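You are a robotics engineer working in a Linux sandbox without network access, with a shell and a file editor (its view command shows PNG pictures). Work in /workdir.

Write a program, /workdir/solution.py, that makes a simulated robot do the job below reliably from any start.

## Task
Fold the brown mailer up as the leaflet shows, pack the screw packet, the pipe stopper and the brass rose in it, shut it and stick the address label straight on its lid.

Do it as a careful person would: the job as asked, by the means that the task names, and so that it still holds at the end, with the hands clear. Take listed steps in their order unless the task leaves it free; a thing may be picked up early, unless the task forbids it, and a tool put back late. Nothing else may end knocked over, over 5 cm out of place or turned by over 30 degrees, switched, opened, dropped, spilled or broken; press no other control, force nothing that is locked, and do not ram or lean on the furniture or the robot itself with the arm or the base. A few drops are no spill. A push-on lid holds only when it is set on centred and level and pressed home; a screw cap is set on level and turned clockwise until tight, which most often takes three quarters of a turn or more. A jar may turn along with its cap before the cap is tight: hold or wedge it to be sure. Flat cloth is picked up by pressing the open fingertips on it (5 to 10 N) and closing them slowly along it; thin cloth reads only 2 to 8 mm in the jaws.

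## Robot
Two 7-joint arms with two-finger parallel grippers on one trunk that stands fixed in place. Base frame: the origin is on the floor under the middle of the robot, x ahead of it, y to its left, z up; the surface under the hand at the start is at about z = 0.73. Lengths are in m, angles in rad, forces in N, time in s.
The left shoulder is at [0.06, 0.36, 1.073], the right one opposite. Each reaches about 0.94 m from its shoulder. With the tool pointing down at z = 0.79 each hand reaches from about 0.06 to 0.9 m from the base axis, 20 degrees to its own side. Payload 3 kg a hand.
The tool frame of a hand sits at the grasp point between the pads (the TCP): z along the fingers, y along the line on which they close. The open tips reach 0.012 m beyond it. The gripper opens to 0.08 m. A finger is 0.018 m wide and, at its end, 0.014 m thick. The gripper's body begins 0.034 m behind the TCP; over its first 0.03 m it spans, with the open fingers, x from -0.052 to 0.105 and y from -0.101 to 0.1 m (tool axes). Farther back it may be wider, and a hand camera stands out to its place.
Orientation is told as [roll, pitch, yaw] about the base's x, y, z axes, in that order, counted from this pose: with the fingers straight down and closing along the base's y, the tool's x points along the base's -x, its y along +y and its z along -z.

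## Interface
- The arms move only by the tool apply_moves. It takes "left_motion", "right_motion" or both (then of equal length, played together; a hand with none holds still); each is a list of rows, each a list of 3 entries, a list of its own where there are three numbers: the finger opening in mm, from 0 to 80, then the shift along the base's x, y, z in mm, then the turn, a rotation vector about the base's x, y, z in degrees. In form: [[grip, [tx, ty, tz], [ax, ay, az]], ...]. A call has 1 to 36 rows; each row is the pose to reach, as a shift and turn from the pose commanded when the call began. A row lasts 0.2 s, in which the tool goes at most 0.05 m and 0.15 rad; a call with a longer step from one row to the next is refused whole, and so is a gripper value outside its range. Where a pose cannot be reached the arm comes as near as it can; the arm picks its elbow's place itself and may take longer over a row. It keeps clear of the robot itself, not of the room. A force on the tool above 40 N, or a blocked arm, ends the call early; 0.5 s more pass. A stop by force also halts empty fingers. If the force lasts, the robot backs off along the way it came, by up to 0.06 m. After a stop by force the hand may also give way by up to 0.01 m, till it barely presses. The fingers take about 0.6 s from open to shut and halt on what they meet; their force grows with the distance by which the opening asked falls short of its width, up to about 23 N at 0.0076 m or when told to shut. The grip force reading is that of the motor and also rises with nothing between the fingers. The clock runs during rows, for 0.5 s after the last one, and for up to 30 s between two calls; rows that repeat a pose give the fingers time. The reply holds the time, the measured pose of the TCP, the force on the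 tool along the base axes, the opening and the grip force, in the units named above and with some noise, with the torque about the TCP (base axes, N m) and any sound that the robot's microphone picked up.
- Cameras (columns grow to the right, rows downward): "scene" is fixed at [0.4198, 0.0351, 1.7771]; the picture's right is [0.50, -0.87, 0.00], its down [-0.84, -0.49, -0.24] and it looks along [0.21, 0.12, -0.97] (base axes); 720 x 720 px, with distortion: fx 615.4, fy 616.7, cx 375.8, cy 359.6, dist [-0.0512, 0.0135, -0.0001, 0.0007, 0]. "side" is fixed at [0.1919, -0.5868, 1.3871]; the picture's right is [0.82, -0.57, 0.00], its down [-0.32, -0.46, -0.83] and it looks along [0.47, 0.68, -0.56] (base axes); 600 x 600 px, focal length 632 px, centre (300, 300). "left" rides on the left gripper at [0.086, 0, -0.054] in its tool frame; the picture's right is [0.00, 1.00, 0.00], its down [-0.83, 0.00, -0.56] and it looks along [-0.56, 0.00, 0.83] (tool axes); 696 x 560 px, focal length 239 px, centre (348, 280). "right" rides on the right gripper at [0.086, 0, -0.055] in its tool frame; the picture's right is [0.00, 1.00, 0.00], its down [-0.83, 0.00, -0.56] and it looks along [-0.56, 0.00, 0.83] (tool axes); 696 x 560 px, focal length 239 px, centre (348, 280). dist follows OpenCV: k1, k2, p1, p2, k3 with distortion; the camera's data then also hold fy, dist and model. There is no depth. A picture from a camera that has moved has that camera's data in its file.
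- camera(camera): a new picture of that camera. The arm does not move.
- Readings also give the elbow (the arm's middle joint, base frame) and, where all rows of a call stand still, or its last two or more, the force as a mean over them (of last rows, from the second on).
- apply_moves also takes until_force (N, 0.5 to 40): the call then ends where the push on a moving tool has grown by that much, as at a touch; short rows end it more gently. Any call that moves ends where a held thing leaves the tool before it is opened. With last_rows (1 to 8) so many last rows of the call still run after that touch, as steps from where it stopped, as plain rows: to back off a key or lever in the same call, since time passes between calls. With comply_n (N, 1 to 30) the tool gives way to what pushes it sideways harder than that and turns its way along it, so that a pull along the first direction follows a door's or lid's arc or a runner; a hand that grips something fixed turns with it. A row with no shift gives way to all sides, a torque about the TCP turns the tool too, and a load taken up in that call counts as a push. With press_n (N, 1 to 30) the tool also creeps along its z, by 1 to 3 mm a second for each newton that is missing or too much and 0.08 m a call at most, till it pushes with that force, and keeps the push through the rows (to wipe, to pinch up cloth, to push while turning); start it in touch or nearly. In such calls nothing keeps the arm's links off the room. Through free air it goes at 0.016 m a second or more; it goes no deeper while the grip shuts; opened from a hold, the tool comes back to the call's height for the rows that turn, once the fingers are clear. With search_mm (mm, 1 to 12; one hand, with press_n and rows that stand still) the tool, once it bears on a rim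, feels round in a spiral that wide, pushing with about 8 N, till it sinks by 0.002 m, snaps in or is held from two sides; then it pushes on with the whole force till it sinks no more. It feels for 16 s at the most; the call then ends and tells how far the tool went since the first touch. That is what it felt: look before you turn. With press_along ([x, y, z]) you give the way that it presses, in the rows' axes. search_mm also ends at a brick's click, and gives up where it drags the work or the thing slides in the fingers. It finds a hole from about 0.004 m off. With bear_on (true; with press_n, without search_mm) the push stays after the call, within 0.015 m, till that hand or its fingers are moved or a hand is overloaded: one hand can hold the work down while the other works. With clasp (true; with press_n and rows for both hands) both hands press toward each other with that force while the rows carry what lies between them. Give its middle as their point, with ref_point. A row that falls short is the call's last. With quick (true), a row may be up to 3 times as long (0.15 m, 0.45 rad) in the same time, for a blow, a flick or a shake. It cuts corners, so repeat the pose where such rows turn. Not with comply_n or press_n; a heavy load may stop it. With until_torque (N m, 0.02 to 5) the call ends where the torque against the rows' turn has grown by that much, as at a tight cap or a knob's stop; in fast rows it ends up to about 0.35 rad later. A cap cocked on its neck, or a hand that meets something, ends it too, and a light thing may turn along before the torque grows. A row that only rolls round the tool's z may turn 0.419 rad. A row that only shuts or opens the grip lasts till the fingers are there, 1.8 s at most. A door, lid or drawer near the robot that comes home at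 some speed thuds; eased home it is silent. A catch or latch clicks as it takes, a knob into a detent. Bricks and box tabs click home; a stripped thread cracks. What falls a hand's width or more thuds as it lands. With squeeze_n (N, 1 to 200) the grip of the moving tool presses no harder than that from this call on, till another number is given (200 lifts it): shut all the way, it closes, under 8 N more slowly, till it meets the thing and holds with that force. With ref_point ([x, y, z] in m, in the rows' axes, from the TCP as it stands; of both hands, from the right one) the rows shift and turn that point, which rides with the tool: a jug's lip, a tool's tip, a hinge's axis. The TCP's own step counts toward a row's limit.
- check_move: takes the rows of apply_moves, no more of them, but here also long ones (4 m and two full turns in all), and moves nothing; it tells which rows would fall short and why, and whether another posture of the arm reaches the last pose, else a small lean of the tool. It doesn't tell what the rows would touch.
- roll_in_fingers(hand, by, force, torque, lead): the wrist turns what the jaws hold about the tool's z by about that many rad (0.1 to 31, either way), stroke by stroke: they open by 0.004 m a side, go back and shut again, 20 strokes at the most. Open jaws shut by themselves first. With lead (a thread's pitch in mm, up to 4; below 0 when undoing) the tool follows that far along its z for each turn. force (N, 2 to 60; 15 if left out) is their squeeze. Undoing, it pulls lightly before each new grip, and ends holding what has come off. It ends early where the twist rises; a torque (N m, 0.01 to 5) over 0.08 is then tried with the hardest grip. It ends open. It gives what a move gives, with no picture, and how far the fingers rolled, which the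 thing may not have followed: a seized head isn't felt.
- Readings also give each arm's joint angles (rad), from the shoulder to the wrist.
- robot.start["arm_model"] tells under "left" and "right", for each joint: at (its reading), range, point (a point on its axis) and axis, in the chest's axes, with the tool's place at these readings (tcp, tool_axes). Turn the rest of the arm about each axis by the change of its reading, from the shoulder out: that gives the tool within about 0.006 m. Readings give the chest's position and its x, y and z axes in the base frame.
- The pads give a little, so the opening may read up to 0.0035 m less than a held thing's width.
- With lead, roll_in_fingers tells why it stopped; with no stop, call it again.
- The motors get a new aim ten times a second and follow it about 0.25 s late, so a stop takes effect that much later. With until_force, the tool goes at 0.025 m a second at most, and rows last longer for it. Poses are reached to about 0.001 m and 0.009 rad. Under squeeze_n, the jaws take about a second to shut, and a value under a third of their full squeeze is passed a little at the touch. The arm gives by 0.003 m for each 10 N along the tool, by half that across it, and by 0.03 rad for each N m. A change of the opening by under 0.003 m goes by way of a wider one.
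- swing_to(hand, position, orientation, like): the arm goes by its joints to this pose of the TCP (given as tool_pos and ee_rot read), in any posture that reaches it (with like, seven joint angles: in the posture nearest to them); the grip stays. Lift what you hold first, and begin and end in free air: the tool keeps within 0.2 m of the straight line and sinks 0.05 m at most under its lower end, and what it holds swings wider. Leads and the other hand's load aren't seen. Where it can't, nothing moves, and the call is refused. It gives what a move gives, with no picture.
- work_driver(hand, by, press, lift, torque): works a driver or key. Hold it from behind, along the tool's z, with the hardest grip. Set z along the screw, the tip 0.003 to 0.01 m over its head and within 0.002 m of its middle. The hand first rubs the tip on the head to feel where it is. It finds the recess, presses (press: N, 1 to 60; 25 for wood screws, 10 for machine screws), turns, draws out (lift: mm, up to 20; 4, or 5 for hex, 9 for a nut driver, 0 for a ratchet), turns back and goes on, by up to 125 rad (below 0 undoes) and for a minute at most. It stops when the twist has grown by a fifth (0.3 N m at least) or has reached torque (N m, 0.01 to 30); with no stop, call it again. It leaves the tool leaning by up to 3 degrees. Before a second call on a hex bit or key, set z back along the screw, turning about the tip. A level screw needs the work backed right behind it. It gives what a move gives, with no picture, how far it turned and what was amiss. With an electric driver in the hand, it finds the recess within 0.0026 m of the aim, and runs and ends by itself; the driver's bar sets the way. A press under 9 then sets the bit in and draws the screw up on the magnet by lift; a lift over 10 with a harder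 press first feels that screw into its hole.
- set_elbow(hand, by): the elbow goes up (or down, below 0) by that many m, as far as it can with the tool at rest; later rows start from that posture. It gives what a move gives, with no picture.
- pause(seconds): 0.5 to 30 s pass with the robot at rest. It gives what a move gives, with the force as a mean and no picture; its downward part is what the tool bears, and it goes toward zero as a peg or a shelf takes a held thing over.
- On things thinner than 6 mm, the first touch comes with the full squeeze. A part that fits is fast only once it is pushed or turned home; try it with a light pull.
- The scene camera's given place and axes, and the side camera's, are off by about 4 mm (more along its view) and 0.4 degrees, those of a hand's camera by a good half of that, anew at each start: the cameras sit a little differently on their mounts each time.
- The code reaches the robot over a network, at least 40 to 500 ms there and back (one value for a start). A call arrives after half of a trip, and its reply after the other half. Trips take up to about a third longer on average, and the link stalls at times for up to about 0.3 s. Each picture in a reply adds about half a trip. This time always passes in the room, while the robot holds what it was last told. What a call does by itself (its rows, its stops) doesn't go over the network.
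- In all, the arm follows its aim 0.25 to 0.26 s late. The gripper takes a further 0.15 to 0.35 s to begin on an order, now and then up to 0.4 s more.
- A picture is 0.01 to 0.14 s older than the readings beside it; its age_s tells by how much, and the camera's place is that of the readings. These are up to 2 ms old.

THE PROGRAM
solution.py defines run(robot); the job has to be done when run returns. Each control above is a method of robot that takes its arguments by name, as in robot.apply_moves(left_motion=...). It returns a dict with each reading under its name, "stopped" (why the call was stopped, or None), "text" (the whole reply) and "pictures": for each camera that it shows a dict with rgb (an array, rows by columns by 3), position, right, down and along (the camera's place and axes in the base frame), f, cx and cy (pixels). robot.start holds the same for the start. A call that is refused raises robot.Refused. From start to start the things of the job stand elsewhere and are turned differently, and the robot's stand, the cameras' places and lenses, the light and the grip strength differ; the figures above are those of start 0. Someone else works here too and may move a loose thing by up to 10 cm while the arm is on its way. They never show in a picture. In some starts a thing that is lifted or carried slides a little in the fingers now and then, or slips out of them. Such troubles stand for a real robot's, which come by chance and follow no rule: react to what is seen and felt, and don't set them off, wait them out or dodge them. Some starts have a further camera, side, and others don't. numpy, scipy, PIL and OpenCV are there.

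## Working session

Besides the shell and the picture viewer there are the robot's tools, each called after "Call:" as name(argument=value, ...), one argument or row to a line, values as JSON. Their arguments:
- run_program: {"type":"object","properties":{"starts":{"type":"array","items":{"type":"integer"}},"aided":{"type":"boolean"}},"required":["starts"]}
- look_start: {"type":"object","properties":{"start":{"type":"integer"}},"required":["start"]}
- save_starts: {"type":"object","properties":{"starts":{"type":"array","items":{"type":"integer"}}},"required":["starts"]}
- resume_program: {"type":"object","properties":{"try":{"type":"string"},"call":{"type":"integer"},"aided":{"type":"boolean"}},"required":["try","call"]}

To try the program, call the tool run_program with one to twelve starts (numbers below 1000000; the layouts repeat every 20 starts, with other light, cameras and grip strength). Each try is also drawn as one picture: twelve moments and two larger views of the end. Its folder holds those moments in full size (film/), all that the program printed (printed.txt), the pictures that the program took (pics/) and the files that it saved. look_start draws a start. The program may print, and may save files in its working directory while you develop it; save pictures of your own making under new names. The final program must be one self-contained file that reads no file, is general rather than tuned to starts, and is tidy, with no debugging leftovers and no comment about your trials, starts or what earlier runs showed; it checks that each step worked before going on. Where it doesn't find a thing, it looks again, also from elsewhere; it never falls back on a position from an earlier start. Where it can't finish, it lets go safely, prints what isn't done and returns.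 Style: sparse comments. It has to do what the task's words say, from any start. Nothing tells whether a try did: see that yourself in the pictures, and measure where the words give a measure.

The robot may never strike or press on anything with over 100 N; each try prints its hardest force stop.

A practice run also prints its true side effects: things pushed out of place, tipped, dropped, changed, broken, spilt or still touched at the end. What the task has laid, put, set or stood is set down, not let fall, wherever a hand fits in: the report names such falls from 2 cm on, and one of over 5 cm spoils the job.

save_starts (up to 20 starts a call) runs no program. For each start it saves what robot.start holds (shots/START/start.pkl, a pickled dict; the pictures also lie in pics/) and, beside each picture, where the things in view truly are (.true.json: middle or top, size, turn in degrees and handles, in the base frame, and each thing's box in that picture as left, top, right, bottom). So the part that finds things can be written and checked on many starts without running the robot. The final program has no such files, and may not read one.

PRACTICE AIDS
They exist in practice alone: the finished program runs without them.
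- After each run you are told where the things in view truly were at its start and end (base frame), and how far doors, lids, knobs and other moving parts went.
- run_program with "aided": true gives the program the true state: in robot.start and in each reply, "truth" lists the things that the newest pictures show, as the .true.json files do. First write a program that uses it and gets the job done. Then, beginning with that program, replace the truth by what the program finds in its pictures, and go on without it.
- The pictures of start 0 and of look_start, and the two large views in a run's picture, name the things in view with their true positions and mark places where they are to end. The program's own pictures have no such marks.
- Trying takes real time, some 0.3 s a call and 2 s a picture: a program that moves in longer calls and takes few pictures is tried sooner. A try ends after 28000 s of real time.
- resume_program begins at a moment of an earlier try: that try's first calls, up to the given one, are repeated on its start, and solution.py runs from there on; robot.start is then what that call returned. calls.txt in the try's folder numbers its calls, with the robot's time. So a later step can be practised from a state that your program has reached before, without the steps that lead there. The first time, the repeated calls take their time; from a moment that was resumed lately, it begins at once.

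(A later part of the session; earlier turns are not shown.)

Call:
run_program(
  starts=[172,173,174,175,176,177,178,179,180,181,182,183],
  aided=false,
)

```text
start 172: the program ran to its end; ended at 161 s after 86 calls; force stops 3, the hardest at 40 N; side effects: none; picture: runs/100_start172/film.png
truly, at the start (base frame, m): brown mailer middle [0.486, -0.077, 0.743], turned -90.0 degrees; screw packet middle [0.59, 0.135, 0.75], turned -26.0 degrees; brown mailer inside top [0.49, -0.077, 0.745], turned -90.0 degrees; pipe stopper middle [0.515, 0.229, 0.75], turned -46.0 degrees; brass rose middle [0.743, 0.204, 0.75], turned -23.0 degrees; address label middle [0.543, -0.376, 0.817], turned -90.0 degrees; brown mailer right wall top middle [0.487, -0.228, 0.743], turned to -0.0 degrees (shut 90.0, open 0.0); brown mailer right inner wall middle [0.488, -0.26, 0.743], turned to -0.0 degrees (shut 90.0, open 0.0); brown mailer right outer wall middle [0.487, -0.195, 0.743], turned to 0.0 degrees (shut 90.0, open 0.0); brown mailer right back ear middle [0.567, -0.184, 0.743], turned to 0.0 degrees (shut 90.0, open 0.0); label feeder middle [0.604, -0.376, 0.779], turned -90.0 degrees; brown mailer right front ear middle [0.407, -0.185, 0.743], turned to -0.0 degrees (shut 90.0, open 0.0); brown mailer right lid wing middle [0.648, -0.174, 0.743], turned to 0.0 degrees (shut 90.0, open 0.0); brown mailer back wall middle [0.567, -0.076, 0.743], turned to -0.0 degrees (shut 90.0, open 0.0); teal job board middle [0.561, -0.076, 0.736], turned -90.0 degrees; brown mailer front wall middle [0.406, -0.077, 0.743], turned to 0.0 degrees (shut 90.0, open 0.0)
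truly, at the end (base frame, m): brown mailer middle [0.481, -0.069, 0.743], turned -89.0 degrees; screw packet middle [0.59, 0.135, 0.75], turned -26.0 degrees; brown mailer inside top [0.485, -0.069, 0.745], turned -89.0 degrees; pipe stopper middle [0.515, 0.229, 0.75], turned -46.0 degrees; brass rose middle [0.743, 0.204, 0.75], turned -23.0 degrees; address label middle [0.543, -0.376, 0.817], turned -90.0 degrees; brown mailer right inner wall middle [0.483, -0.251, 0.744], turned to -0.0 degrees (shut 90.0, open 0.0); brown mailer right wall top middle [0.483, -0.219, 0.744], turned to 0.0 degrees (shut 90.0, open 0.0); brown mailer right outer wall middle [0.482, -0.187, 0.743], turned to 0.0 degrees (shut 90.0, open 0.0); brown mailer right back ear middle [0.562, -0.175, 0.744], turned to 0.0 degrees (shut 90.0, open 0.0); label feeder middle [0.604, -0.376, 0.779], turned -90.0 degrees; brown mailer right front ear middle [0.402, -0.177, 0.744], turned to 0.0 degrees (shut 90.0, open 0.0); brown mailer right lid wing middle [0.643, -0.165, 0.744], turned to 0.0 degrees (shut 90.0, open 0.0); brown mailer left inner wall middle [0.478, 0.114, 0.743], turned to -0.0 degrees (shut 90.0, open 0.0); brown mailer left wall top middle [0.479, 0.082, 0.743], turned to -0.0 degrees (shut 90.0, open 0.0); teal job board middle [0.561, -0.076, 0.736], turned -90.0 degrees
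truly, parts that move: brown mailer right wall top turns from 90 (shut) to 0 (open) degrees: -0 at the start, -0 to -0 on the way, 0 at the end; brown mailer right inner wall turns from 90 (shut) to 0 (open) degrees: -0 at the start, -0 to -0 on the way, -0 at the end; brown mailer right outer wall turns from 90 (shut) to 0 (open) degrees: 0 at the start, 0 to 0 on the way, 0 at the end; brown mailer right back ear turns from 90 (shut) to 0 (open) degrees: 0 at the start, 0 to 0 on the way, 0 at the end; brown mailer right front ear turns from 90 (shut) to 0 (open) degrees: -0 at the start, -0 to -0 on the way, 0 at the end; brown mailer right lid wing turns from 90 (shut) to 0 (open) degrees: 0 at the start, 0 to 0 on the way, 0 at the end; brown mailer back wall turns from 90 (shut) to 0 (open) degrees: -0 at the start, -0 to -0 on the way, -0 at the end; brown mailer front wall turns from 90 (shut) to 0 (open) degrees: 0 at the start, 0 to 0.1 on the way, 0.1 at the end
trying again: the mailer has moved
trying again: the mailer has moved
trying again: the mailer has moved
trying again: the mailer has moved
trying again: the mailer has moved
stopped (it did not work); not done: crease the front wall; draw the mailer within reach; raise the front and back walls; fold in the left ears; fold in the right ears; roll in the left side; roll in the right side; pack the brass rose; pack the pipe stopper; pack the screw packet; fold the left lid wing; fold the right lid wing; shut the lid; stick on the label

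start 173: the program ran to its end; ended at 1010 s after 398 calls; force stops 0; side effects: none; picture: runs/100_start173/film.png
truly, at the start (base frame, m): brown mailer middle [0.488, 0.031, 0.743], turned -90.0 degrees; screw packet middle [0.611, 0.22, 0.75], turned 19.0 degrees; brown mailer inside top [0.492, 0.031, 0.745], turned -90.0 degrees; pipe stopper middle [0.652, 0.309, 0.75], turned 41.0 degrees; brass rose middle [0.508, 0.372, 0.75], turned 41.0 degrees; address label middle [0.542, -0.27, 0.817], turned -90.0 degrees; brown mailer right lid wing middle [0.648, -0.068, 0.743], turned to 0.0 degrees (shut 90.0, open 0.0); label feeder middle [0.603, -0.27, 0.779], turned -90.0 degrees; brown mailer right back ear middle [0.567, -0.077, 0.743], turned to 0.0 degrees (shut 90.0, open 0.0); brown mailer left inner wall middle [0.488, 0.213, 0.743], turned to -0.0 degrees (shut 90.0, open 0.0); brown mailer lid middle [0.648, 0.03, 0.743], turned to -0.0 degrees (shut 90.0, open 0.0); brown mailer tuck flap middle [0.724, 0.03, 0.743], turned to -0.0 degrees (shut 90.0, open 0.0); brown mailer left wall top middle [0.488, 0.181, 0.743], turned to -0.0 degrees (shut 90.0, open 0.0); brown mailer right wall top middle [0.487, -0.12, 0.743], turned to -0.0 degrees (shut 90.0, open 0.0); brown mailer back wall middle [0.569, 0.03, 0.743], turned to -0.0 degrees (shut 90.0, open 0.0); brown mailer right inner wall middle [0.487, -0.152, 0.743], turned to -0.0 degrees (shut 90.0, open 0.0)
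truly, at the end (base frame, m): brown mailer middle [0.5, 0.044, 0.743], turned -89.0 degrees; screw packet middle [0.528, 0.045, 0.753], turned 91.0 degrees; brown mailer inside top [0.504, 0.044, 0.745], turned -89.0 degrees; pipe stopper middle [0.486, 0.07, 0.753], turned 121.0 degrees; brass rose middle [0.487, 0.015, 0.753], turned 90.0 degrees; address label middle [0.498, 0.023, 0.802], turned -88.0 degrees; brown mailer right wall top middle [0.502, -0.041, 0.803], turned to 88.8 degrees (shut 90.0, open 0.0); brown mailer left wall top middle [0.498, 0.129, 0.803], turned to 88.6 degrees (shut 90.0, open 0.0); brown mailer right outer wall middle [0.502, -0.044, 0.773], turned to 89.5 degrees (shut 90.0, open 0.0); brown mailer left outer wall middle [0.498, 0.133, 0.773], turned to 89.5 degrees (shut 90.0, open 0.0); brown mailer right back ear middle [0.53, -0.04, 0.771], turned to 89.5 degrees (shut 90.0, open 0.0); brown mailer right lid wing middle [0.503, -0.033, 0.779], turned to 89.0 degrees (shut 90.0, open 0.0); brown mailer right inner wall middle [0.502, -0.037, 0.774], turned to 90.5 degrees (shut 90.0, open 0.0); brown mailer left back ear middle [0.526, 0.13, 0.771], turned to 89.5 degrees (shut 90.0, open 0.0); brown mailer left lid wing middle [0.499, 0.122, 0.779], turned to 89.2 degrees (shut 90.0, open 0.0); brown mailer left inner wall middle [0.498, 0.126, 0.774], turned to 90.7 degrees (shut 90.0, open 0.0)
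truly, parts that move: brown mailer right lid wing turns from 90 (shut) to 0 (open) degrees: 0 at the start, 0 to 167.5 on the way, 89 at the end; brown mailer right back ear turns from 90 (shut) to 0 (open) degrees: 0 at the start, -24 to 149.5 on the way, 89.5 at the end; brown mailer left inner wall turns from 90 (shut) to 0 (open) degrees: -0 at the start, -4.8 to 131.1 on the way, 90.7 at the end; brown mailer lid turns from 90 (shut) to 0 (open) degrees: -0 at the start, -0.2 to 91.4 on the way, 91.4 at the end; brown mailer tuck flap turns from 90 (shut) to 0 (open) degrees: -0 at the start, -0 to 110.4 on the way, 87.9 at the end; brown mailer left wall top turns from 90 (shut) to 0 (open) degrees: -0 at the start, -0.8 to 91.5 on the way, 88.6 at the end; brown mailer right wall top turns from 90 (shut) to 0 (open) degrees: -0 at the start, -0.9 to 91.5 on the way, 88.8 at the end; brown mailer back wall turns from 90 (shut) to 0 (open) degrees: -0 at the start, -0.1 to 146.6 on the way, 91.2 at the end
trying again: stopped in row 10 (left hand): the held thing left the tool; the commanded pose is now the measured one
done

start 174: the program ran to its end; ended at 997 s after 388 calls; force stops 0; side effects: none; picture: runs/100_start174/film.png
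truly, at the start (base frame, m): brown mailer middle [0.588, -0.04, 0.743], turned -90.0 degrees; screw packet middle [0.734, 0.262, 0.75], turned -176.0 degrees; brown mailer inside top [0.592, -0.04, 0.745], turned -90.0 degrees; pipe stopper middle [0.83, 0.108, 0.75], turned 26.0 degrees; brass rose middle [0.836, 0.253, 0.75], turned 100.0 degrees; address label middle [0.643, -0.34, 0.817], turned -90.0 degrees; label feeder middle [0.704, -0.34, 0.779], turned -90.0 degrees; brown mailer right inner wall middle [0.588, -0.223, 0.743], turned to -0.0 degrees (shut 90.0, open 0.0); brown mailer right wall top middle [0.588, -0.191, 0.743], turned to -0.0 degrees (shut 90.0, open 0.0); brown mailer right outer wall middle [0.588, -0.158, 0.743], turned to 0.0 degrees (shut 90.0, open 0.0); brown mailer right back ear middle [0.668, -0.147, 0.743], turned to 0.0 degrees (shut 90.0, open 0.0); brown mailer right front ear middle [0.508, -0.147, 0.743], turned to -0.0 degrees (shut 90.0, open 0.0); brown mailer left inner wall middle [0.588, 0.143, 0.743], turned to -0.0 degrees (shut 90.0, open 0.0); brown mailer left wall top middle [0.588, 0.111, 0.743], turned to -0.0 degrees (shut 90.0, open 0.0); brown mailer right lid wing middle [0.749, -0.138, 0.743], turned to 0.0 degrees (shut 90.0, open 0.0); brown mailer left outer wall middle [0.588, 0.078, 0.743], turned to 0.0 degrees (shut 90.0, open 0.0)
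truly, at the end (base frame, m): brown mailer middle [0.56, -0.028, 0.743], turned -90.0 degrees; screw packet middle [0.586, -0.028, 0.753], turned -90.0 degrees; brown mailer inside top [0.564, -0.028, 0.745], turned -90.0 degrees; pipe stopper middle [0.548, -0.001, 0.753], turned 36.0 degrees; brass rose middle [0.545, -0.057, 0.753], turned 149.0 degrees; address label middle [0.556, -0.049, 0.802], turned -90.0 degrees; brown mailer right wall top middle [0.561, -0.113, 0.803], turned to 89.3 degrees (shut 90.0, open 0.0); brown mailer left wall top middle [0.56, 0.057, 0.803], turned to 86.7 degrees (shut 90.0, open 0.0); brown mailer right outer wall middle [0.561, -0.117, 0.773], turned to 89.5 degrees (shut 90.0, open 0.0); brown mailer left outer wall middle [0.56, 0.061, 0.773], turned to 89.5 degrees (shut 90.0, open 0.0); brown mailer right back ear middle [0.589, -0.113, 0.771], turned to 89.4 degrees (shut 90.0, open 0.0); brown mailer right lid wing middle [0.562, -0.104, 0.779], turned to 91.8 degrees (shut 90.0, open 0.0); brown mailer right inner wall middle [0.561, -0.109, 0.774], turned to 90.0 degrees (shut 90.0, open 0.0); brown mailer left back ear middle [0.588, 0.057, 0.771], turned to 89.4 degrees (shut 90.0, open 0.0); brown mailer left lid wing middle [0.562, 0.049, 0.779], turned to 89.0 degrees (shut 90.0, open 0.0); brown mailer left inner wall middle [0.56, 0.053, 0.774], turned to 92.6 degrees (shut 90.0, open 0.0)
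truly, parts that move: brown mailer right inner wall turns from 90 (shut) to 0 (open) degrees: -0 at the start, -0.3 to 110.5 on the way, 90 at the end; brown mailer right wall top turns from 90 (shut) to 0 (open) degrees: -0 at the start, -0.8 to 108 on the way, 89.3 at the end; brown mailer right outer wall turns from 90 (shut) to 0 (open) degrees: 0 at the start, -0.7 to 90.4 on the way, 89.5 at the end; brown mailer right back ear turns from 90 (shut) to 0 (open) degrees: 0 at the start, -23 to 148.1 on the way, 89.4 at the end; brown mailer right front ear turns from 90 (shut) to 0 (open) degrees: -0 at the start, -20.7 to 157.9 on the way, 89.4 at the end; brown mailer left inner wall turns from 90 (shut) to 0 (open) degrees: -0 at the start, -3.6 to 129.2 on the way, 92.6 at the end; brown mailer left wall top turns from 90 (shut) to 0 (open) degrees: -0 at the start, -0.7 to 90.5 on the way, 86.7 at the end; brown mailer right lid wing turns from 90 (shut) to 0 (open) degrees: 0 at the start, 0 to 172 on the way, 91.8 at the end
done

start 175: the program ran to its end; ended at 924 s after 337 calls; force stops 0; side effects: none; picture: runs/100_start175/film.png
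truly, at the start (base frame, m): brown mailer middle [0.388, 0.01, 0.743], turned -90.0 degrees; screw packet middle [0.659, 0.309, 0.75], turned -112.0 degrees; brown mailer inside top [0.392, 0.01, 0.745], turned -90.0 degrees; pipe stopper middle [0.628, 0.192, 0.75], turned -22.0 degrees; brass rose middle [0.463, 0.374, 0.75], turned -45.0 degrees; address label middle [0.443, -0.29, 0.817], turned -90.0 degrees; brown mailer right lid wing middle [0.549, -0.088, 0.743], turned to 0.0 degrees (shut 90.0, open 0.0); brown mailer right back ear middle [0.468, -0.097, 0.743], turned to 0.0 degrees (shut 90.0, open 0.0); brown mailer lid middle [0.548, 0.01, 0.743], turned to -0.0 degrees (shut 90.0, open 0.0); brown mailer back wall middle [0.469, 0.01, 0.743], turned to -0.0 degrees (shut 90.0, open 0.0); teal job board middle [0.463, 0.01, 0.736], turned -90.0 degrees; brown mailer right outer wall middle [0.388, -0.108, 0.743], turned to 0.0 degrees (shut 90.0, open 0.0); brown mailer tuck flap middle [0.624, 0.01, 0.743], turned to -0.0 degrees (shut 90.0, open 0.0); brown mailer right wall top middle [0.388, -0.141, 0.743], turned to -0.0 degrees (shut 90.0, open 0.0); brown mailer right inner wall middle [0.388, -0.173, 0.743], turned to -0.0 degrees (shut 90.0, open 0.0); label feeder middle [0.504, -0.29, 0.779], turned -90.0 degrees
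truly, at the end (base frame, m): brown mailer middle [0.453, 0.027, 0.743], turned -89.0 degrees; screw packet middle [0.481, 0.027, 0.753], turned -86.0 degrees; brown mailer inside top [0.457, 0.027, 0.745], turned -89.0 degrees; pipe stopper middle [0.438, 0.055, 0.753], turned -2.0 degrees; brass rose middle [0.443, 0.001, 0.753], turned 7.0 degrees; address label middle [0.452, 0.006, 0.802], turned -89.0 degrees; brown mailer right wall top middle [0.454, -0.058, 0.803], turned to 88.1 degrees (shut 90.0, open 0.0); brown mailer left wall top middle [0.452, 0.112, 0.803], turned to 90.1 degrees (shut 90.0, open 0.0); brown mailer right outer wall middle [0.454, -0.062, 0.773], turned to 89.5 degrees (shut 90.0, open 0.0); brown mailer left outer wall middle [0.452, 0.115, 0.773], turned to 89.5 degrees (shut 90.0, open 0.0); label feeder middle [0.504, -0.29, 0.779], turned -90.0 degrees; brown mailer right back ear middle [0.483, -0.058, 0.771], turned to 89.5 degrees (shut 90.0, open 0.0); brown mailer left back ear middle [0.48, 0.112, 0.771], turned to 89.5 degrees (shut 90.0, open 0.0); brown mailer right lid wing middle [0.455, -0.05, 0.779], turned to 90.0 degrees (shut 90.0, open 0.0); brown mailer right inner wall middle [0.454, -0.054, 0.774], turned to 91.2 degrees (shut 90.0, open 0.0); brown mailer left lid wing middle [0.453, 0.103, 0.779], turned to 92.3 degrees (shut 90.0, open 0.0)
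truly, parts that move: brown mailer right lid wing turns from 90 (shut) to 0 (open) degrees: 0 at the start, 0 to 169.9 on the way, 90 at the end; brown mailer right back ear turns from 90 (shut) to 0 (open) degrees: 0 at the start, -24.9 to 148 on the way, 89.5 at the end; brown mailer lid turns from 90 (shut) to 0 (open) degrees: -0 at the start, -0.7 to 91.4 on the way, 91.4 at the end; brown mailer back wall turns from 90 (shut) to 0 (open) degrees: -0 at the start, -0.1 to 146.9 on the way, 91.2 at the end; brown mailer right outer wall turns from 90 (shut) to 0 (open) degrees: 0 at the start, -0.2 to 90.5 on the way, 89.5 at the end; brown mailer tuck flap turns from 90 (shut) to 0 (open) degrees: -0 at the start, -0 to 111.4 on the way, 88 at the end; brown mailer right wall top turns from 90 (shut) to 0 (open) degrees: -0 at the start, -1 to 90.7 on the way, 88.1 at the end; brown mailer right inner wall turns from 90 (shut) to 0 (open) degrees: -0 at the start, -4 to 129.4 on the way, 91.2 at the end
done

start 176: the program ran to its end; ended at 803 s after 322 calls; force stops 0; side effects: none; picture: runs/100_start176/film.png
truly, at the start (base frame, m): brown mailer middle [0.538, -0.14, 0.743], turned -90.0 degrees; screw packet middle [0.502, 0.103, 0.75], turned -89.0 degrees; brown mailer inside top [0.542, -0.14, 0.745], turned -90.0 degrees; pipe stopper middle [0.673, 0.056, 0.75], turned -159.0 degrees; brass rose middle [0.782, 0.025, 0.75], turned -54.0 degrees; address label middle [0.593, -0.44, 0.817], turned -90.0 degrees; brown mailer right front ear middle [0.459, -0.247, 0.743], turned to -0.0 degrees (shut 90.0, open 0.0); brown mailer right outer wall middle [0.538, -0.258, 0.743], turned to 0.0 degrees (shut 90.0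, open 0.0); brown mailer right wall top middle [0.538, -0.291, 0.743], turned to -0.0 degrees (shut 90.0, open 0.0); brown mailer right inner wall middle [0.538, -0.323, 0.743], turned to -0.0 degrees (shut 90.0, open 0.0); brown mailer front wall middle [0.457, -0.14, 0.743], turned to 0.0 degrees (shut 90.0, open 0.0); brown mailer right back ear middle [0.618, -0.247, 0.743], turned to 0.0 degrees (shut 90.0, open 0.0); brown mailer back wall middle [0.619, -0.14, 0.743], turned to -0.0 degrees (shut 90.0, open 0.0); teal job board middle [0.613, -0.14, 0.736], turned -90.0 degrees; brown mailer left front ear middle [0.458, -0.032, 0.743], turned to -0.0 degrees (shut 90.0, open 0.0); brown mailer right lid wing middle [0.699, -0.238, 0.743], turned to 0.0 degrees (shut 90.0, open 0.0)
truly, at the end (base frame, m): brown mailer middle [0.555, -0.125, 0.743], turned -87.0 degrees; screw packet middle [0.58, -0.124, 0.753], turned 92.0 degrees; brown mailer inside top [0.559, -0.125, 0.745], turned -87.0 degrees; pipe stopper middle [0.538, -0.099, 0.753], turned -67.0 degrees; brass rose middle [0.541, -0.149, 0.753], turned -33.0 degrees; address label middle [0.553, -0.147, 0.802], turned -88.0 degrees; brown mailer right wall top middle [0.559, -0.21, 0.803], turned to 90.1 degrees (shut 90.0, open 0.0); brown mailer left wall top middle [0.551, -0.04, 0.803], turned to 89.8 degrees (shut 90.0, open 0.0); brown mailer right outer wall middle [0.559, -0.214, 0.773], turned to 89.5 degrees (shut 90.0, open 0.0); brown mailer right back ear middle [0.587, -0.209, 0.771], turned to 89.4 degrees (shut 90.0, open 0.0); brown mailer right lid wing middle [0.56, -0.201, 0.779], turned to 92.2 degrees (shut 90.0, open 0.0); brown mailer left outer wall middle [0.551,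 -0.037, 0.773], turned to 89.5 degrees (shut 90.0, open 0.0); brown mailer right inner wall middle [0.559, -0.207, 0.774], turned to 89.2 degrees (shut 90.0, open 0.0); brown mailer left back ear middle [0.58, -0.039, 0.771], turned to 89.4 degrees (shut 90.0, open 0.0); brown mailer right front ear middle [0.527, -0.212, 0.774], turned to 89.4 degrees (shut 90.0, open 0.0); brown mailer left lid wing middle [0.553, -0.049, 0.779], turned to 91.9 degrees (shut 90.0, open 0.0)
truly, parts that move: brown mailer right front ear turns from 90 (shut) to 0 (open) degrees: -0 at the start, -24.4 to 156.3 on the way, 89.4 at the end; brown mailer right outer wall turns from 90 (shut) to 0 (open) degrees: 0 at the start, -0.2 to 90.4 on the way, 89.5 at the end; brown mailer right wall top turns from 90 (shut) to 0 (open) degrees: -0 at the start, -0.9 to 109.5 on the way, 90.1 at the end; brown mailer right inner wall turns from 90 (shut) to 0 (open) degrees: -0 at the start, -0.4 to 103.1 on the way, 89.2 at the end; brown mailer front wall turns from 90 (shut) to 0 (open) degrees: 0 at the start, 0 to 147 on the way, 83.8 at the end; brown mailer right back ear turns from 90 (shut) to 0 (open) degrees: 0 at the start, -26 to 149.4 on the way, 89.4 at the end; brown mailer back wall turns from 90 (shut) to 0 (open) degrees: -0 at the start, -0.1 to 147.2 on the way, 91.3 at the end; brown mailer left front ear turns from 90 (shut) to 0 (open) degrees: -0 at the start, -24.4 to 153.5 on the way, 89.4 at the end
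done

start 177: the program ran to its end; ended at 813 s after 326 calls; force stops 0; side effects: none; picture: runs/100_start177/film.png
truly, at the start (base frame, m): brown mailer middle [0.488, -0.14, 0.743], turned -90.0 degrees; screw packet middle [0.428, 0.178, 0.75], turned -120.0 degrees; brown mailer inside top [0.492, -0.14, 0.745], turned -90.0 degrees; pipe stopper middle [0.688, 0.087, 0.75], turned 113.0 degrees; brass rose middle [0.419, 0.105, 0.75], turned 163.0 degrees; address label middle [0.543, -0.44, 0.817], turned -90.0 degrees; label feeder middle [0.604, -0.44, 0.779], turned -90.0 degrees; brown mailer right inner wall middle [0.488, -0.323, 0.743], turned to -0.0 degrees (shut 90.0, open 0.0); brown mailer right wall top middle [0.488, -0.291, 0.743], turned to -0.0 degrees (shut 90.0, open 0.0); brown mailer right outer wall middle [0.488, -0.258, 0.743], turned to 0.0 degrees (shut 90.0, open 0.0); brown mailer right back ear middle [0.568, -0.247, 0.743], turned to 0.0 degrees (shut 90.0, open 0.0); brown mailer right front ear middle [0.408, -0.247, 0.743], turned to -0.0 degrees (shut 90.0, open 0.0); brown mailer left inner wall middle [0.488, 0.043, 0.743], turned to -0.0 degrees (shut 90.0, open 0.0); brown mailer left wall top middle [0.488, 0.011, 0.743], turned to -0.0 degrees (shut 90.0, open 0.0); brown mailer right lid wing middle [0.649, -0.238, 0.743], turned to 0.0 degrees (shut 90.0, open 0.0); brown mailer left back ear middle [0.568, -0.033, 0.743], turned to 0.0 degrees (shut 90.0, open 0.0)
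truly, at the end (base frame, m): brown mailer middle [0.506, -0.125, 0.743], turned -87.0 degrees; screw packet middle [0.532, -0.124, 0.753], turned -87.0 degrees; brown mailer inside top [0.51, -0.125, 0.745], turned -87.0 degrees; pipe stopper middle [0.49, -0.101, 0.753], turned 165.0 degrees; brass rose middle [0.493, -0.16, 0.753], turned -143.0 degrees; address label middle [0.505, -0.148, 0.802], turned -88.0 degrees; brown mailer right wall top middle [0.511, -0.21, 0.803], turned to 88.9 degrees (shut 90.0, open 0.0); brown mailer left wall top middle [0.502, -0.04, 0.803], turned to 85.9 degrees (shut 90.0, open 0.0); brown mailer right outer wall middle [0.511, -0.214, 0.773], turned to 89.5 degrees (shut 90.0, open 0.0); brown mailer right back ear middle [0.539, -0.209, 0.771], turned to 89.4 degrees (shut 90.0, open 0.0); brown mailer right lid wing middle [0.511, -0.201, 0.779], turned to 91.7 degrees (shut 90.0, open 0.0); brown mailer right inner wall middle [0.511, -0.206, 0.774], turned to 90.4 degrees (shut 90.0, open 0.0); brown mailer left outer wall middle [0.502, -0.037, 0.773], turned to 89.5 degrees (shut 90.0, open 0.0); brown mailer right front ear middle [0.479, -0.212, 0.774], turned to 89.4 degrees (shut 90.0, open 0.0); brown mailer left back ear middle [0.53, -0.039, 0.771], turned to 89.5 degrees (shut 90.0, open 0.0); brown mailer left lid wing middle [0.504, -0.049, 0.779], turned to 91.1 degrees (shut 90.0, open 0.0)
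truly, parts that move: brown mailer right inner wall turns from 90 (shut) to 0 (open) degrees: -0 at the start, -0.4 to 109.5 on the way, 90.4 at the end; brown mailer right wall top turns from 90 (shut) to 0 (open) degrees: -0 at the start, -0.8 to 106.5 on the way, 88.9 at the end; brown mailer right outer wall turns from 90 (shut) to 0 (open) degrees: 0 at the start, -1.2 to 90.4 on the way, 89.5 at the end; brown mailer right back ear turns from 90 (shut) to 0 (open) degrees: 0 at the start, -21.6 to 147.8 on the way, 89.4 at the end; brown mailer right front ear turns from 90 (shut) to 0 (open) degrees: -0 at the start, -26.2 to 157.3 on the way, 89.4 at the end; brown mailer left inner wall turns from 90 (shut) to 0 (open) degrees: -0 at the start, -3.4 to 128.3 on the way, 93.4 at the end; brown mailer left wall top turns from 90 (shut) to 0 (open) degrees: -0 at the start, -0.8 to 90 on the way, 85.9 at the end; brown mailer right lid wing turns from 90 (shut) to 0 (open) degrees: 0 at the start, 0 to 170.2 on the way, 91.7 at the end
done

start 178: the program ran to its end; ended at 820 s after 326 calls; force stops 0; side effects: none; picture: runs/100_start178/film.png
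truly, at the start (base frame, m): brown mailer middle [0.488, -0.04, 0.743], turned -90.0 degrees; screw packet middle [0.604, 0.254, 0.75], turned 134.0 degrees; brown mailer inside top [0.492, -0.04, 0.745], turned -90.0 degrees; pipe stopper middle [0.733, 0.292, 0.75], turned -91.0 degrees; brass rose middle [0.451, 0.238, 0.75], turned 162.0 degrees; address label middle [0.543, -0.34, 0.817], turned -90.0 degrees; brown mailer right wall top middle [0.488, -0.191, 0.743], turned to -0.0 degrees (shut 90.0, open 0.0); brown mailer right inner wall middle [0.488, -0.223, 0.743], turned to -0.0 degrees (shut 90.0, open 0.0); brown mailer right outer wall middle [0.488, -0.158, 0.743], turned to 0.0 degrees (shut 90.0, open 0.0); brown mailer right front ear middle [0.408, -0.147, 0.743], turned to -0.0 degrees (shut 90.0, open 0.0); brown mailer right back ear middle [0.568, -0.147, 0.743], turned to 0.0 degrees (shut 90.0, open 0.0); label feeder middle [0.604, -0.34, 0.779], turned -90.0 degrees; brown mailer right lid wing middle [0.649, -0.138, 0.743], turned to 0.0 degrees (shut 90.0, open 0.0); brown mailer front wall middle [0.407, -0.04, 0.743], turned to 0.0 degrees (shut 90.0, open 0.0); brown mailer back wall middle [0.569, -0.04, 0.743], turned to -0.0 degrees (shut 90.0, open 0.0); teal job board middle [0.563, -0.04, 0.736], turned -90.0 degrees
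truly, at the end (base frame, m): brown mailer middle [0.506, -0.03, 0.743], turned -90.0 degrees; screw packet middle [0.533, -0.032, 0.753], turned -88.0 degrees; brown mailer inside top [0.51, -0.03, 0.745], turned -90.0 degrees; brass rose middle [0.493, -0.061, 0.753], turned -149.0 degrees; address label middle [0.505, -0.052, 0.802], turned -91.0 degrees; brown mailer right wall top middle [0.505, -0.116, 0.803], turned to 89.0 degrees (shut 90.0, open 0.0); brown mailer left wall top middle [0.506, 0.055, 0.803], turned to 86.0 degrees (shut 90.0, open 0.0); brown mailer right outer wall middle [0.505, -0.119, 0.773], turned to 89.5 degrees (shut 90.0, open 0.0); brown mailer right back ear middle [0.534, -0.116, 0.771], turned to 89.4 degrees (shut 90.0, open 0.0); brown mailer right lid wing middle [0.507, -0.107, 0.779], turned to 91.9 degrees (shut 90.0, open 0.0); brown mailer right inner wall middle [0.505, -0.112, 0.774], turned to 90.3 degrees (shut 90.0, open 0.0); brown mailer left outer wall middle [0.506, 0.058, 0.773], turned to 89.5 degrees (shut 90.0, open 0.0); brown mailer right front ear middle [0.473, -0.115, 0.774], turned to 89.4 degrees (shut 90.0, open 0.0); brown mailer left back ear middle [0.535, 0.055, 0.771], turned to 89.4 degrees (shut 90.0, open 0.0); brown mailer left inner wall middle [0.506, 0.051, 0.774], turned to 93.3 degrees (shut 90.0, open 0.0); brown mailer left lid wing middle [0.508, 0.046, 0.779], turned to 91.8 degrees (shut 90.0, open 0.0)
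truly, parts that move: brown mailer right wall top turns from 90 (shut) to 0 (open) degrees: -0 at the start, -0.8 to 99.2 on the way, 89 at the end; brown mailer right inner wall turns from 90 (shut) to 0 (open) degrees: -0 at the start, -0 to 111 on the way, 90.3 at the end; brown mailer right outer wall turns from 90 (shut) to 0 (open) degrees: 0 at the start, -0.6 to 90.3 on the way, 89.5 at the end; brown mailer right front ear turns from 90 (shut) to 0 (open) degrees: -0 at the start, -27.8 to 153.6 on the way, 89.4 at the end; brown mailer right back ear turns from 90 (shut) to 0 (open) degrees: 0 at the start, -23.1 to 149.2 on the way, 89.4 at the end; brown mailer right lid wing turns from 90 (shut) to 0 (open) degrees: 0 at the start, 0 to 168.1 on the way, 91.9 at the end; brown mailer front wall turns from 90 (shut) to 0 (open) degrees: 0 at the start, 0 to 148.1 on the way, 83.5 at the end; brown mailer back wall turns from 90 (shut) to 0 (open) degrees: -0 at the start, -0.1 to 146.2 on the way, 90.7 at the end
done

start 179: the program ran to its end; ended at 845 s after 349 calls; force stops 0; side effects: none; picture: runs/100_start179/film.png
truly, at the start (base frame, m): brown mailer middle [0.588, -0.09, 0.743], turned -90.0 degrees; screw packet middle [0.713, 0.118, 0.75], turned 52.0 degrees; brown mailer inside top [0.592, -0.09, 0.745], turned -90.0 degrees; pipe stopper middle [0.543, 0.16, 0.75], turned 122.0 degrees; brass rose middle [0.652, 0.289, 0.75], turned 151.0 degrees; address label middle [0.643, -0.39, 0.817], turned -90.0 degrees; brown mailer left inner wall middle [0.588, 0.093, 0.743], turned to -0.0 degrees (shut 90.0, open 0.0); brown mailer right wall top middle [0.588, -0.241, 0.743], turned to -0.0 degrees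 (shut 90.0, open 0.0); brown mailer right inner wall middle [0.588, -0.273, 0.743], turned to -0.0 degrees (shut 90.0, open 0.0); label feeder middle [0.704, -0.39, 0.779], turned -90.0 degrees; brown mailer right outer wall middle [0.588, -0.208, 0.743], turned to 0.0 degrees (shut 90.0, open 0.0); brown mailer right back ear middle [0.668, -0.197, 0.743], turned to 0.0 degrees (shut 90.0, open 0.0); brown mailer left wall top middle [0.588, 0.061, 0.743], turned to -0.0 degrees (shut 90.0, open 0.0); brown mailer right front ear middle [0.509, -0.197, 0.743], turned to -0.0 degrees (shut 90.0, open 0.0); brown mailer right lid wing middle [0.749, -0.188, 0.743], turned to 0.0 degrees (shut 90.0, open 0.0); brown mailer left outer wall middle [0.588, 0.028, 0.743], turned to 0.0 degrees (shut 90.0, open 0.0)
truly, at the end (base frame, m): brown mailer middle [0.552, -0.079, 0.743], turned -89.0 degrees; screw packet middle [0.579, -0.078, 0.753], turned 89.0 degrees; brown mailer inside top [0.556, -0.079, 0.745], turned -89.0 degrees; pipe stopper middle [0.538, -0.053, 0.753], turned 171.0 degrees; brass rose middle [0.536, -0.107, 0.753], turned -158.0 degrees; address label middle [0.546, -0.1, 0.802], turned -89.0 degrees; brown mailer right wall top middle [0.553, -0.164, 0.803], turned to 89.2 degrees (shut 90.0, open 0.0); brown mailer left wall top middle [0.551, 0.006, 0.803], turned to 89.4 degrees (shut 90.0, open 0.0); brown mailer right outer wall middle [0.553, -0.168, 0.773], turned to 89.5 degrees (shut 90.0, open 0.0); brown mailer right back ear middle [0.581, -0.164, 0.771], turned to 89.4 degrees (shut 90.0, open 0.0); brown mailer right lid wing middle [0.554, -0.156, 0.779], turned to 90.3 degrees (shut 90.0, open 0.0); brown mailer left outer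 wall middle [0.551, 0.01, 0.773], turned to 89.5 degrees (shut 90.0, open 0.0); brown mailer right inner wall middle [0.553, -0.16, 0.774], turned to 90.1 degrees (shut 90.0, open 0.0); brown mailer left lid wing middle [0.552, -0.002, 0.779], turned to 89.0 degrees (shut 90.0, open 0.0); brown mailer left back ear middle [0.579, 0.006, 0.771], turned to 89.4 degrees (shut 90.0, open 0.0); brown mailer right front ear middle [0.52, -0.164, 0.774], turned to 89.4 degrees (shut 90.0, open 0.0)
truly, parts that move: brown mailer left inner wall turns from 90 (shut) to 0 (open) degrees: -0 at the start, -10.1 to 109.4 on the way, 89.9 at the end; brown mailer right wall top turns from 90 (shut) to 0 (open) degrees: -0 at the start, -0.8 to 106.2 on the way, 89.2 at the end; brown mailer right inner wall turns from 90 (shut) to 0 (open) degrees: -0 at the start, -0 to 108.7 on the way, 90.1 at the end; brown mailer right outer wall turns from 90 (shut) to 0 (open) degrees: 0 at the start, -0.2 to 90.4 on the way, 89.5 at the end; brown mailer right back ear turns from 90 (shut) to 0 (open) degrees: 0 at the start, -21.4 to 150.9 on the way, 89.4 at the end; brown mailer left wall top turns from 90 (shut) to 0 (open) degrees: -0 at the start, -0.7 to 103.2 on the way, 89.4 at the end; brown mailer right front ear turns from 90 (shut) to 0 (open) degrees: -0 at the start, -17.4 to 157.1 on the way, 89.4 at the end; brown mailer right lid wing turns from 90 (shut) to 0 (open) degrees: 0 at the start, 0 to 170 on the way, 90.3 at the end
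done

start 180: the program ran to its end; ended at 903 s after 350 calls; force stops 0; side effects: none; picture: runs/100_start180/film.png
truly, at the start (base frame, m): brown mailer middle [0.585, -0.014, 0.743], turned -90.0 degrees; screw packet middle [0.663, 0.37, 0.75], turned 72.0 degrees; brown mailer inside top [0.589, -0.014, 0.745], turned -90.0 degrees; pipe stopper middle [0.655, 0.289, 0.75], turned -81.0 degrees; brass rose middle [0.762, 0.161, 0.75], turned -32.0 degrees; address label middle [0.639, -0.314, 0.817], turned -90.0 degrees; brown mailer right wall top middle [0.584, -0.164, 0.743], turned to -0.0 degrees (shut 90.0, open 0.0); brown mailer right inner wall middle [0.584, -0.196, 0.743], turned to -0.0 degrees (shut 90.0, open 0.0); brown mailer right front ear middle [0.505, -0.121, 0.743], turned to -0.0 degrees (shut 90.0, open 0.0); brown mailer right outer wall middle [0.584, -0.132, 0.743], turned to 0.0 degrees (shut 90.0, open 0.0); brown mailer right back ear middle [0.664, -0.121, 0.743], turned to 0.0 degrees (shut 90.0, open 0.0); brown mailer front wall middle [0.504, -0.013, 0.743], turned to 0.0 degrees (shut 90.0, open 0.0); label feeder middle [0.7, -0.314, 0.779], turned -90.0 degrees; brown mailer left inner wall middle [0.585, 0.169, 0.743], turned to -0.0 degrees (shut 90.0, open 0.0); brown mailer left wall top middle [0.585, 0.137, 0.743], turned to -0.0 degrees (shut 90.0, open 0.0); brown mailer left front ear middle [0.506, 0.094, 0.743], turned to -0.0 degrees (shut 90.0, open 0.0)
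truly, at the end (base frame, m): brown mailer middle [0.566, -0.006, 0.743], turned -91.0 degrees; screw packet middle [0.594, -0.006, 0.753], turned 89.0 degrees; brown mailer inside top [0.57, -0.006, 0.745], turned -91.0 degrees; pipe stopper middle [0.552, 0.022, 0.753], turned -22.0 degrees; brass rose middle [0.549, -0.034, 0.753], turned 21.0 degrees; address label middle [0.565, -0.028, 0.802], turned -91.0 degrees; brown mailer right wall top middle [0.565, -0.091, 0.803], turned to 89.7 degrees (shut 90.0, open 0.0); brown mailer left wall top middle [0.567, 0.08, 0.803], turned to 90.1 degrees (shut 90.0, open 0.0); brown mailer right outer wall middle [0.565, -0.094, 0.773], turned to 89.5 degrees (shut 90.0, open 0.0); brown mailer right back ear middle [0.595, -0.091, 0.772], turned to 89.4 degrees (shut 90.0, open 0.0); brown mailer right lid wing middle [0.568, -0.083, 0.779], turned to 89.8 degrees (shut 90.0, open 0.0); brown mailer right inner wall middle [0.565, -0.087, 0.774], turned to 89.6 degrees (shut 90.0, open 0.0); brown mailer left outer wall middle [0.567, 0.083, 0.773], turned to 89.5 degrees (shut 90.0, open 0.0); brown mailer left back ear middle [0.596, 0.079, 0.772], turned to 89.4 degrees (shut 90.0, open 0.0); brown mailer right front ear middle [0.533, -0.09, 0.774], turned to 89.4 degrees (shut 90.0, open 0.0); brown mailer left lid wing middle [0.57, 0.071, 0.779], turned to 91.4 degrees (shut 90.0, open 0.0)
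truly, parts that move: brown mailer right wall top turns from 90 (shut) to 0 (open) degrees: -0 at the start, -0.9 to 108.8 on the way, 89.7 at the end; brown mailer right inner wall turns from 90 (shut) to 0 (open) degrees: -0 at the start, -0.3 to 110.1 on the way, 89.6 at the end; brown mailer right front ear turns from 90 (shut) to 0 (open) degrees: -0 at the start, -24.6 to 159.3 on the way, 89.4 at the end; brown mailer right outer wall turns from 90 (shut) to 0 (open) degrees: 0 at the start, -0.2 to 90.4 on the way, 89.5 at the end; brown mailer right back ear turns from 90 (shut) to 0 (open) degrees: 0 at the start, -22 to 149.8 on the way, 89.4 at the end; brown mailer front wall turns from 90 (shut) to 0 (open) degrees: 0 at the start, 0 to 147 on the way, 83.7 at the end; brown mailer left inner wall turns from 90 (shut) to 0 (open) degrees: -0 at the start, -6.4 to 106.3 on the way, 89.2 at the end; brown mailer left wall top turns from 90 (shut) to 0 (open) degrees: -0 at the start, -0.8 to 112.5 on the way, 90.1 at the end
done

start 181: the program ran to its end; ended at 42 s after 28 calls; force stops 0; side effects: none; picture: runs/100_start181/film.png
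truly, at the start (base frame, m): brown mailer middle [0.388, -0.04, 0.743], turned -90.0 degrees; screw packet middle [0.58, 0.282, 0.75], turned -101.0 degrees; brown mailer inside top [0.392, -0.04, 0.745], turned -90.0 degrees; pipe stopper middle [0.602, 0.148, 0.75], turned 93.0 degrees; brass rose middle [0.469, 0.335, 0.75], turned -179.0 degrees; address label middle [0.443, -0.34, 0.817], turned -90.0 degrees; label feeder middle [0.504, -0.34, 0.779], turned -90.0 degrees; brown mailer right back ear middle [0.468, -0.147, 0.743], turned to 0.0 degrees (shut 90.0, open 0.0); brown mailer right lid wing middle [0.549, -0.138, 0.743], turned to 0.0 degrees (shut 90.0, open 0.0); brown mailer right inner wall middle [0.388, -0.223, 0.743], turned to -0.0 degrees (shut 90.0, open 0.0); brown mailer right wall top middle [0.388, -0.191, 0.743], turned to -0.0 degrees (shut 90.0, open 0.0); brown mailer right outer wall middle [0.388, -0.158, 0.743], turned to 0.0 degrees (shut 90.0, open 0.0); brown mailer back wall middle [0.469, -0.04, 0.743], turned to -0.0 degrees (shut 90.0, open 0.0); brown mailer lid middle [0.548, -0.04, 0.743], turned to -0.0 degrees (shut 90.0, open 0.0); teal job board middle [0.463, -0.04, 0.736], turned -90.0 degrees; brown mailer tuck flap middle [0.624, -0.04, 0.743], turned to -0.0 degrees (shut 90.0, open 0.0)
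truly, at the end (base frame, m): brown mailer middle [0.388, -0.04, 0.743], turned -90.0 degrees; screw packet middle [0.58, 0.282, 0.75], turned -101.0 degrees; brown mailer inside top [0.392, -0.04, 0.745], turned -90.0 degrees; pipe stopper middle [0.602, 0.148, 0.75], turned 93.0 degrees; brass rose middle [0.469, 0.335, 0.75], turned -179.0 degrees; address label middle [0.443, -0.34, 0.817], turned -90.0 degrees; brown mailer left inner wall middle [0.388, 0.143, 0.743], turned to -0.0 degrees (shut 90.0, open 0.0); brown mailer right inner wall middle [0.388, -0.223, 0.743], turned to -0.0 degrees (shut 90.0, open 0.0); brown mailer left wall top middle [0.388, 0.111, 0.743], turned to -0.0 degrees (shut 90.0, open 0.0); brown mailer right wall top middle [0.388, -0.191, 0.743], turned to -0.0 degrees (shut 90.0, open 0.0); brown mailer left outer wall middle [0.388, 0.078, 0.743], turned to 0.0 degrees (shut 90.0, open 0.0); brown mailer right outer wall middle [0.388, -0.158, 0.743], turned to 0.0 degrees (shut 90.0, open 0.0); label feeder middle [0.504, -0.34, 0.779], turned -90.0 degrees; brown mailer left back ear middle [0.468, 0.068, 0.743], turned to 0.0 degrees (shut 90.0, open 0.0); brown mailer right back ear middle [0.468, -0.147, 0.743], turned to 0.0 degrees (shut 90.0, open 0.0); brown mailer left front ear middle [0.308, 0.068, 0.743], turned to -0.0 degrees (shut 90.0, open 0.0)
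truly, parts that move: brown mailer right back ear turns from 90 (shut) to 0 (open) degrees: 0 at the start, 0 to 0 on the way, 0 at the end; brown mailer right lid wing turns from 90 (shut) to 0 (open) degrees: 0 at the start, 0 to 0 on the way, 0 at the end; brown mailer right inner wall turns from 90 (shut) to 0 (open) degrees: -0 at the start, -0 to -0 on the way, -0 at the end; brown mailer right wall top turns from 90 (shut) to 0 (open) degrees: -0 at the start, -0 to -0 on the way, -0 at the end; brown mailer right outer wall turns from 90 (shut) to 0 (open) degrees: 0 at the start, 0 to 0 on the way, 0 at the end; brown mailer back wall turns from 90 (shut) to 0 (open) degrees: -0 at the start, -0 to -0 on the way, -0 at the end; brown mailer lid turns from 90 (shut) to 0 (open) degrees: -0 at the start, -0 to -0 on the way, -0 at the end; brown mailer tuck flap turns from 90 (shut) to 0 (open) degrees: -0 at the start, -0 to -0 on the way, -0 at the end
stopped (the flat mailer is not to be seen); not done: find the label; crease the front wall; draw the mailer within reach; raise the front and back walls; fold in the left ears; fold in the right ears; roll in the left side; roll in the right side; pack the brass rose; pack the pipe stopper; pack the screw packet; fold the left lid wing; fold the right lid wing; shut the lid; stick on the label

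start 182: the program ran to its end; ended at 839 s after 333 calls; force stops 0; side effects: none; picture: runs/100_start182/film.png
truly, at the start (base frame, m): brown mailer middle [0.538, -0.14, 0.743], turned -90.0 degrees; screw packet middle [0.613, 0.215, 0.75], turned 27.0 degrees; brown mailer inside top [0.542, -0.14, 0.745], turned -90.0 degrees; pipe stopper middle [0.779, 0.132, 0.75], turned -18.0 degrees; brass rose middle [0.686, 0.204, 0.75], turned -171.0 degrees; address label middle [0.593, -0.44, 0.817], turned -90.0 degrees; brown mailer right wall top middle [0.538, -0.291, 0.743], turned to -0.0 degrees (shut 90.0, open 0.0); brown mailer right inner wall middle [0.538, -0.323, 0.743], turned to -0.0 degrees (shut 90.0, open 0.0); brown mailer right outer wall middle [0.538, -0.258, 0.743], turned to 0.0 degrees (shut 90.0, open 0.0); brown mailer right back ear middle [0.618, -0.247, 0.743], turned to 0.0 degrees (shut 90.0, open 0.0); brown mailer right front ear middle [0.458, -0.247, 0.743], turned to -0.0 degrees (shut 90.0, open 0.0); label feeder middle [0.654, -0.44, 0.779], turned -90.0 degrees; brown mailer right lid wing middle [0.699, -0.238, 0.743], turned to 0.0 degrees (shut 90.0, open 0.0); brown mailer back wall middle [0.619, -0.14, 0.743], turned to -0.0 degrees (shut 90.0, open 0.0); teal job board middle [0.613, -0.14, 0.736], turned -90.0 degrees; brown mailer front wall middle [0.457, -0.14, 0.743], turned to 0.0 degrees (shut 90.0, open 0.0)
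truly, at the end (base frame, m): brown mailer middle [0.555, -0.129, 0.743], turned -88.0 degrees; screw packet middle [0.582, -0.126, 0.753], turned 92.0 degrees; brown mailer inside top [0.559, -0.129, 0.745], turned -88.0 degrees; pipe stopper middle [0.539, -0.102, 0.753], turned 33.0 degrees; brass rose middle [0.542, -0.156, 0.753], turned -131.0 degrees; address label middle [0.554, -0.15, 0.802], turned -88.0 degrees; brown mailer right wall top middle [0.558, -0.214, 0.803], turned to 89.3 degrees (shut 90.0, open 0.0); brown mailer left wall top middle [0.552, -0.043, 0.803], turned to 86.8 degrees (shut 90.0, open 0.0); brown mailer right outer wall middle [0.558, -0.217, 0.773], turned to 89.5 degrees (shut 90.0, open 0.0); brown mailer right back ear middle [0.586, -0.213, 0.771], turned to 89.4 degrees (shut 90.0, open 0.0); brown mailer right lid wing middle [0.559, -0.205, 0.779], turned to 92.1 degrees (shut 90.0, open 0.0); brown mailer right inner wall middle [0.558, -0.21, 0.774], turned to 90.0 degrees (shut 90.0, open 0.0); brown mailer left outer wall middle [0.552, -0.04, 0.773], turned to 89.5 degrees (shut 90.0, open 0.0); brown mailer right front ear middle [0.526, -0.215, 0.774], turned to 89.4 degrees (shut 90.0, open 0.0); brown mailer left back ear middle [0.581, -0.043, 0.771], turned to 89.5 degrees (shut 90.0, open 0.0); brown mailer left lid wing middle [0.554, -0.051, 0.779], turned to 89.0 degrees (shut 90.0, open 0.0)
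truly, parts that move: brown mailer right wall top turns from 90 (shut) to 0 (open) degrees: -0 at the start, -0.8 to 99 on the way, 89.3 at the end; brown mailer right inner wall turns from 90 (shut) to 0 (open) degrees: -0 at the start, -0 to 110.7 on the way, 90 at the end; brown mailer right outer wall turns from 90 (shut) to 0 (open) degrees: 0 at the start, -0.6 to 90.4 on the way, 89.5 at the end; brown mailer right back ear turns from 90 (shut) to 0 (open) degrees: 0 at the start, -21.9 to 147.7 on the way, 89.4 at the end; brown mailer right front ear turns from 90 (shut) to 0 (open) degrees: -0 at the start, -26.7 to 158.8 on the way, 89.4 at the end; brown mailer right lid wing turns from 90 (shut) to 0 (open) degrees: 0 at the start, 0 to 170.2 on the way, 92.1 at the end; brown mailer back wall turns from 90 (shut) to 0 (open) degrees: -0 at the start, -0.1 to 145.8 on the way, 91.1 at the end; brown mailer front wall turns from 90 (shut) to 0 (open) degrees: 0 at the start, 0 to 147.7 on the way, 83.5 at the end
done

start 183: the program ran to its end; ended at 922 s after 359 calls; force stops 0; side effects: none; picture: runs/100_start183/film.png
truly, at the start (base frame, m): brown mailer middle [0.435, -0.121, 0.743], turned -90.0 degrees; screw packet middle [0.474, 0.23, 0.75], turned -100.0 degrees; brown mailer inside top [0.439, -0.121, 0.745], turned -90.0 degrees; pipe stopper middle [0.682, 0.036, 0.75], turned -131.0 degrees; brass rose middle [0.577, 0.097, 0.75], turned -155.0 degrees; address label middle [0.49, -0.421, 0.817], turned -90.0 degrees; label feeder middle [0.551, -0.421, 0.779], turned -90.0 degrees; brown mailer left lid wing middle [0.595, -0.022, 0.743], turned to 0.0 degrees (shut 90.0, open 0.0); brown mailer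 left back ear middle [0.514, -0.013, 0.743], turned to 0.0 degrees (shut 90.0, open 0.0); brown mailer right back ear middle [0.514, -0.228, 0.743], turned to 0.0 degrees (shut 90.0, open 0.0); brown mailer right inner wall middle [0.435, -0.303, 0.743], turned to -0.0 degrees (shut 90.0, open 0.0); brown mailer right wall top middle [0.435, -0.272, 0.743], turned to -0.0 degrees (shut 90.0, open 0.0); brown mailer left inner wall middle [0.435, 0.062, 0.743], turned to -0.0 degrees (shut 90.0, open 0.0); brown mailer right outer wall middle [0.435, -0.239, 0.743], turned to 0.0 degrees (shut 90.0, open 0.0); brown mailer right lid wing middle [0.595, -0.219, 0.743], turned to 0.0 degrees (shut 90.0, open 0.0); brown mailer left wall top middle [0.435, 0.03, 0.743], turned to -0.0 degrees (shut 90.0, open 0.0)
truly, at the end (base frame, m): brown mailer middle [0.457, -0.106, 0.743], turned -88.0 degrees; screw packet middle [0.483, -0.105, 0.753], turned -84.0 degrees; brown mailer inside top [0.461, -0.106, 0.745], turned -88.0 degrees; pipe stopper middle [0.442, -0.081, 0.753], turned -110.0 degrees; brass rose middle [0.445, -0.14, 0.753], turned -72.0 degrees; address label middle [0.456, -0.129, 0.802], turned -88.0 degrees; brown mailer right wall top middle [0.459, -0.192, 0.803], turned to 87.2 degrees (shut 90.0, open 0.0); brown mailer left wall top middle [0.454, -0.021, 0.803], turned to 85.6 degrees (shut 90.0, open 0.0); brown mailer right outer wall middle [0.459, -0.195, 0.773], turned to 89.5 degrees (shut 90.0, open 0.0); brown mailer right back ear middle [0.488, -0.191, 0.771], turned to 89.5 degrees (shut 90.0, open 0.0); brown mailer right inner wall middle [0.459, -0.188, 0.774], turned to 92.1 degrees (shut 90.0, open 0.0); brown mailer right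 lid wing middle [0.46, -0.182, 0.779], turned to 92.7 degrees (shut 90.0, open 0.0); brown mailer left outer wall middle [0.454, -0.018, 0.773], turned to 89.5 degrees (shut 90.0, open 0.0); brown mailer left back ear middle [0.483, -0.021, 0.771], turned to 89.5 degrees (shut 90.0, open 0.0); brown mailer right front ear middle [0.427, -0.193, 0.774], turned to 89.4 degrees (shut 90.0, open 0.0); brown mailer left inner wall middle [0.454, -0.025, 0.774], turned to 93.7 degrees (shut 90.0, open 0.0)
truly, parts that move: brown mailer left lid wing turns from 90 (shut) to 0 (open) degrees: 0 at the start, 0 to 172 on the way, 92.2 at the end; brown mailer left back ear turns from 90 (shut) to 0 (open) degrees: 0 at the start, -26.8 to 146.5 on the way, 89.5 at the end; brown mailer right back ear turns from 90 (shut) to 0 (open) degrees: 0 at the start, -26.8 to 148.3 on the way, 89.5 at the end; brown mailer right inner wall turns from 90 (shut) to 0 (open) degrees: -0 at the start, -1.3 to 130.4 on the way, 92.1 at the end; brown mailer right wall top turns from 90 (shut) to 0 (open) degrees: -0 at the start, -0.9 to 90.2 on the way, 87.2 at the end; brown mailer left inner wall turns from 90 (shut) to 0 (open) degrees: -0 at the start, -1.8 to 130 on the way, 93.7 at the end; brown mailer right outer wall turns from 90 (shut) to 0 (open) degrees: 0 at the start, -1.6 to 90.5 on the way, 89.5 at the end; brown mailer right lid wing turns from 90 (shut) to 0 (open) degrees: 0 at the start, 0 to 172 on the way, 92.7 at the end
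done
```

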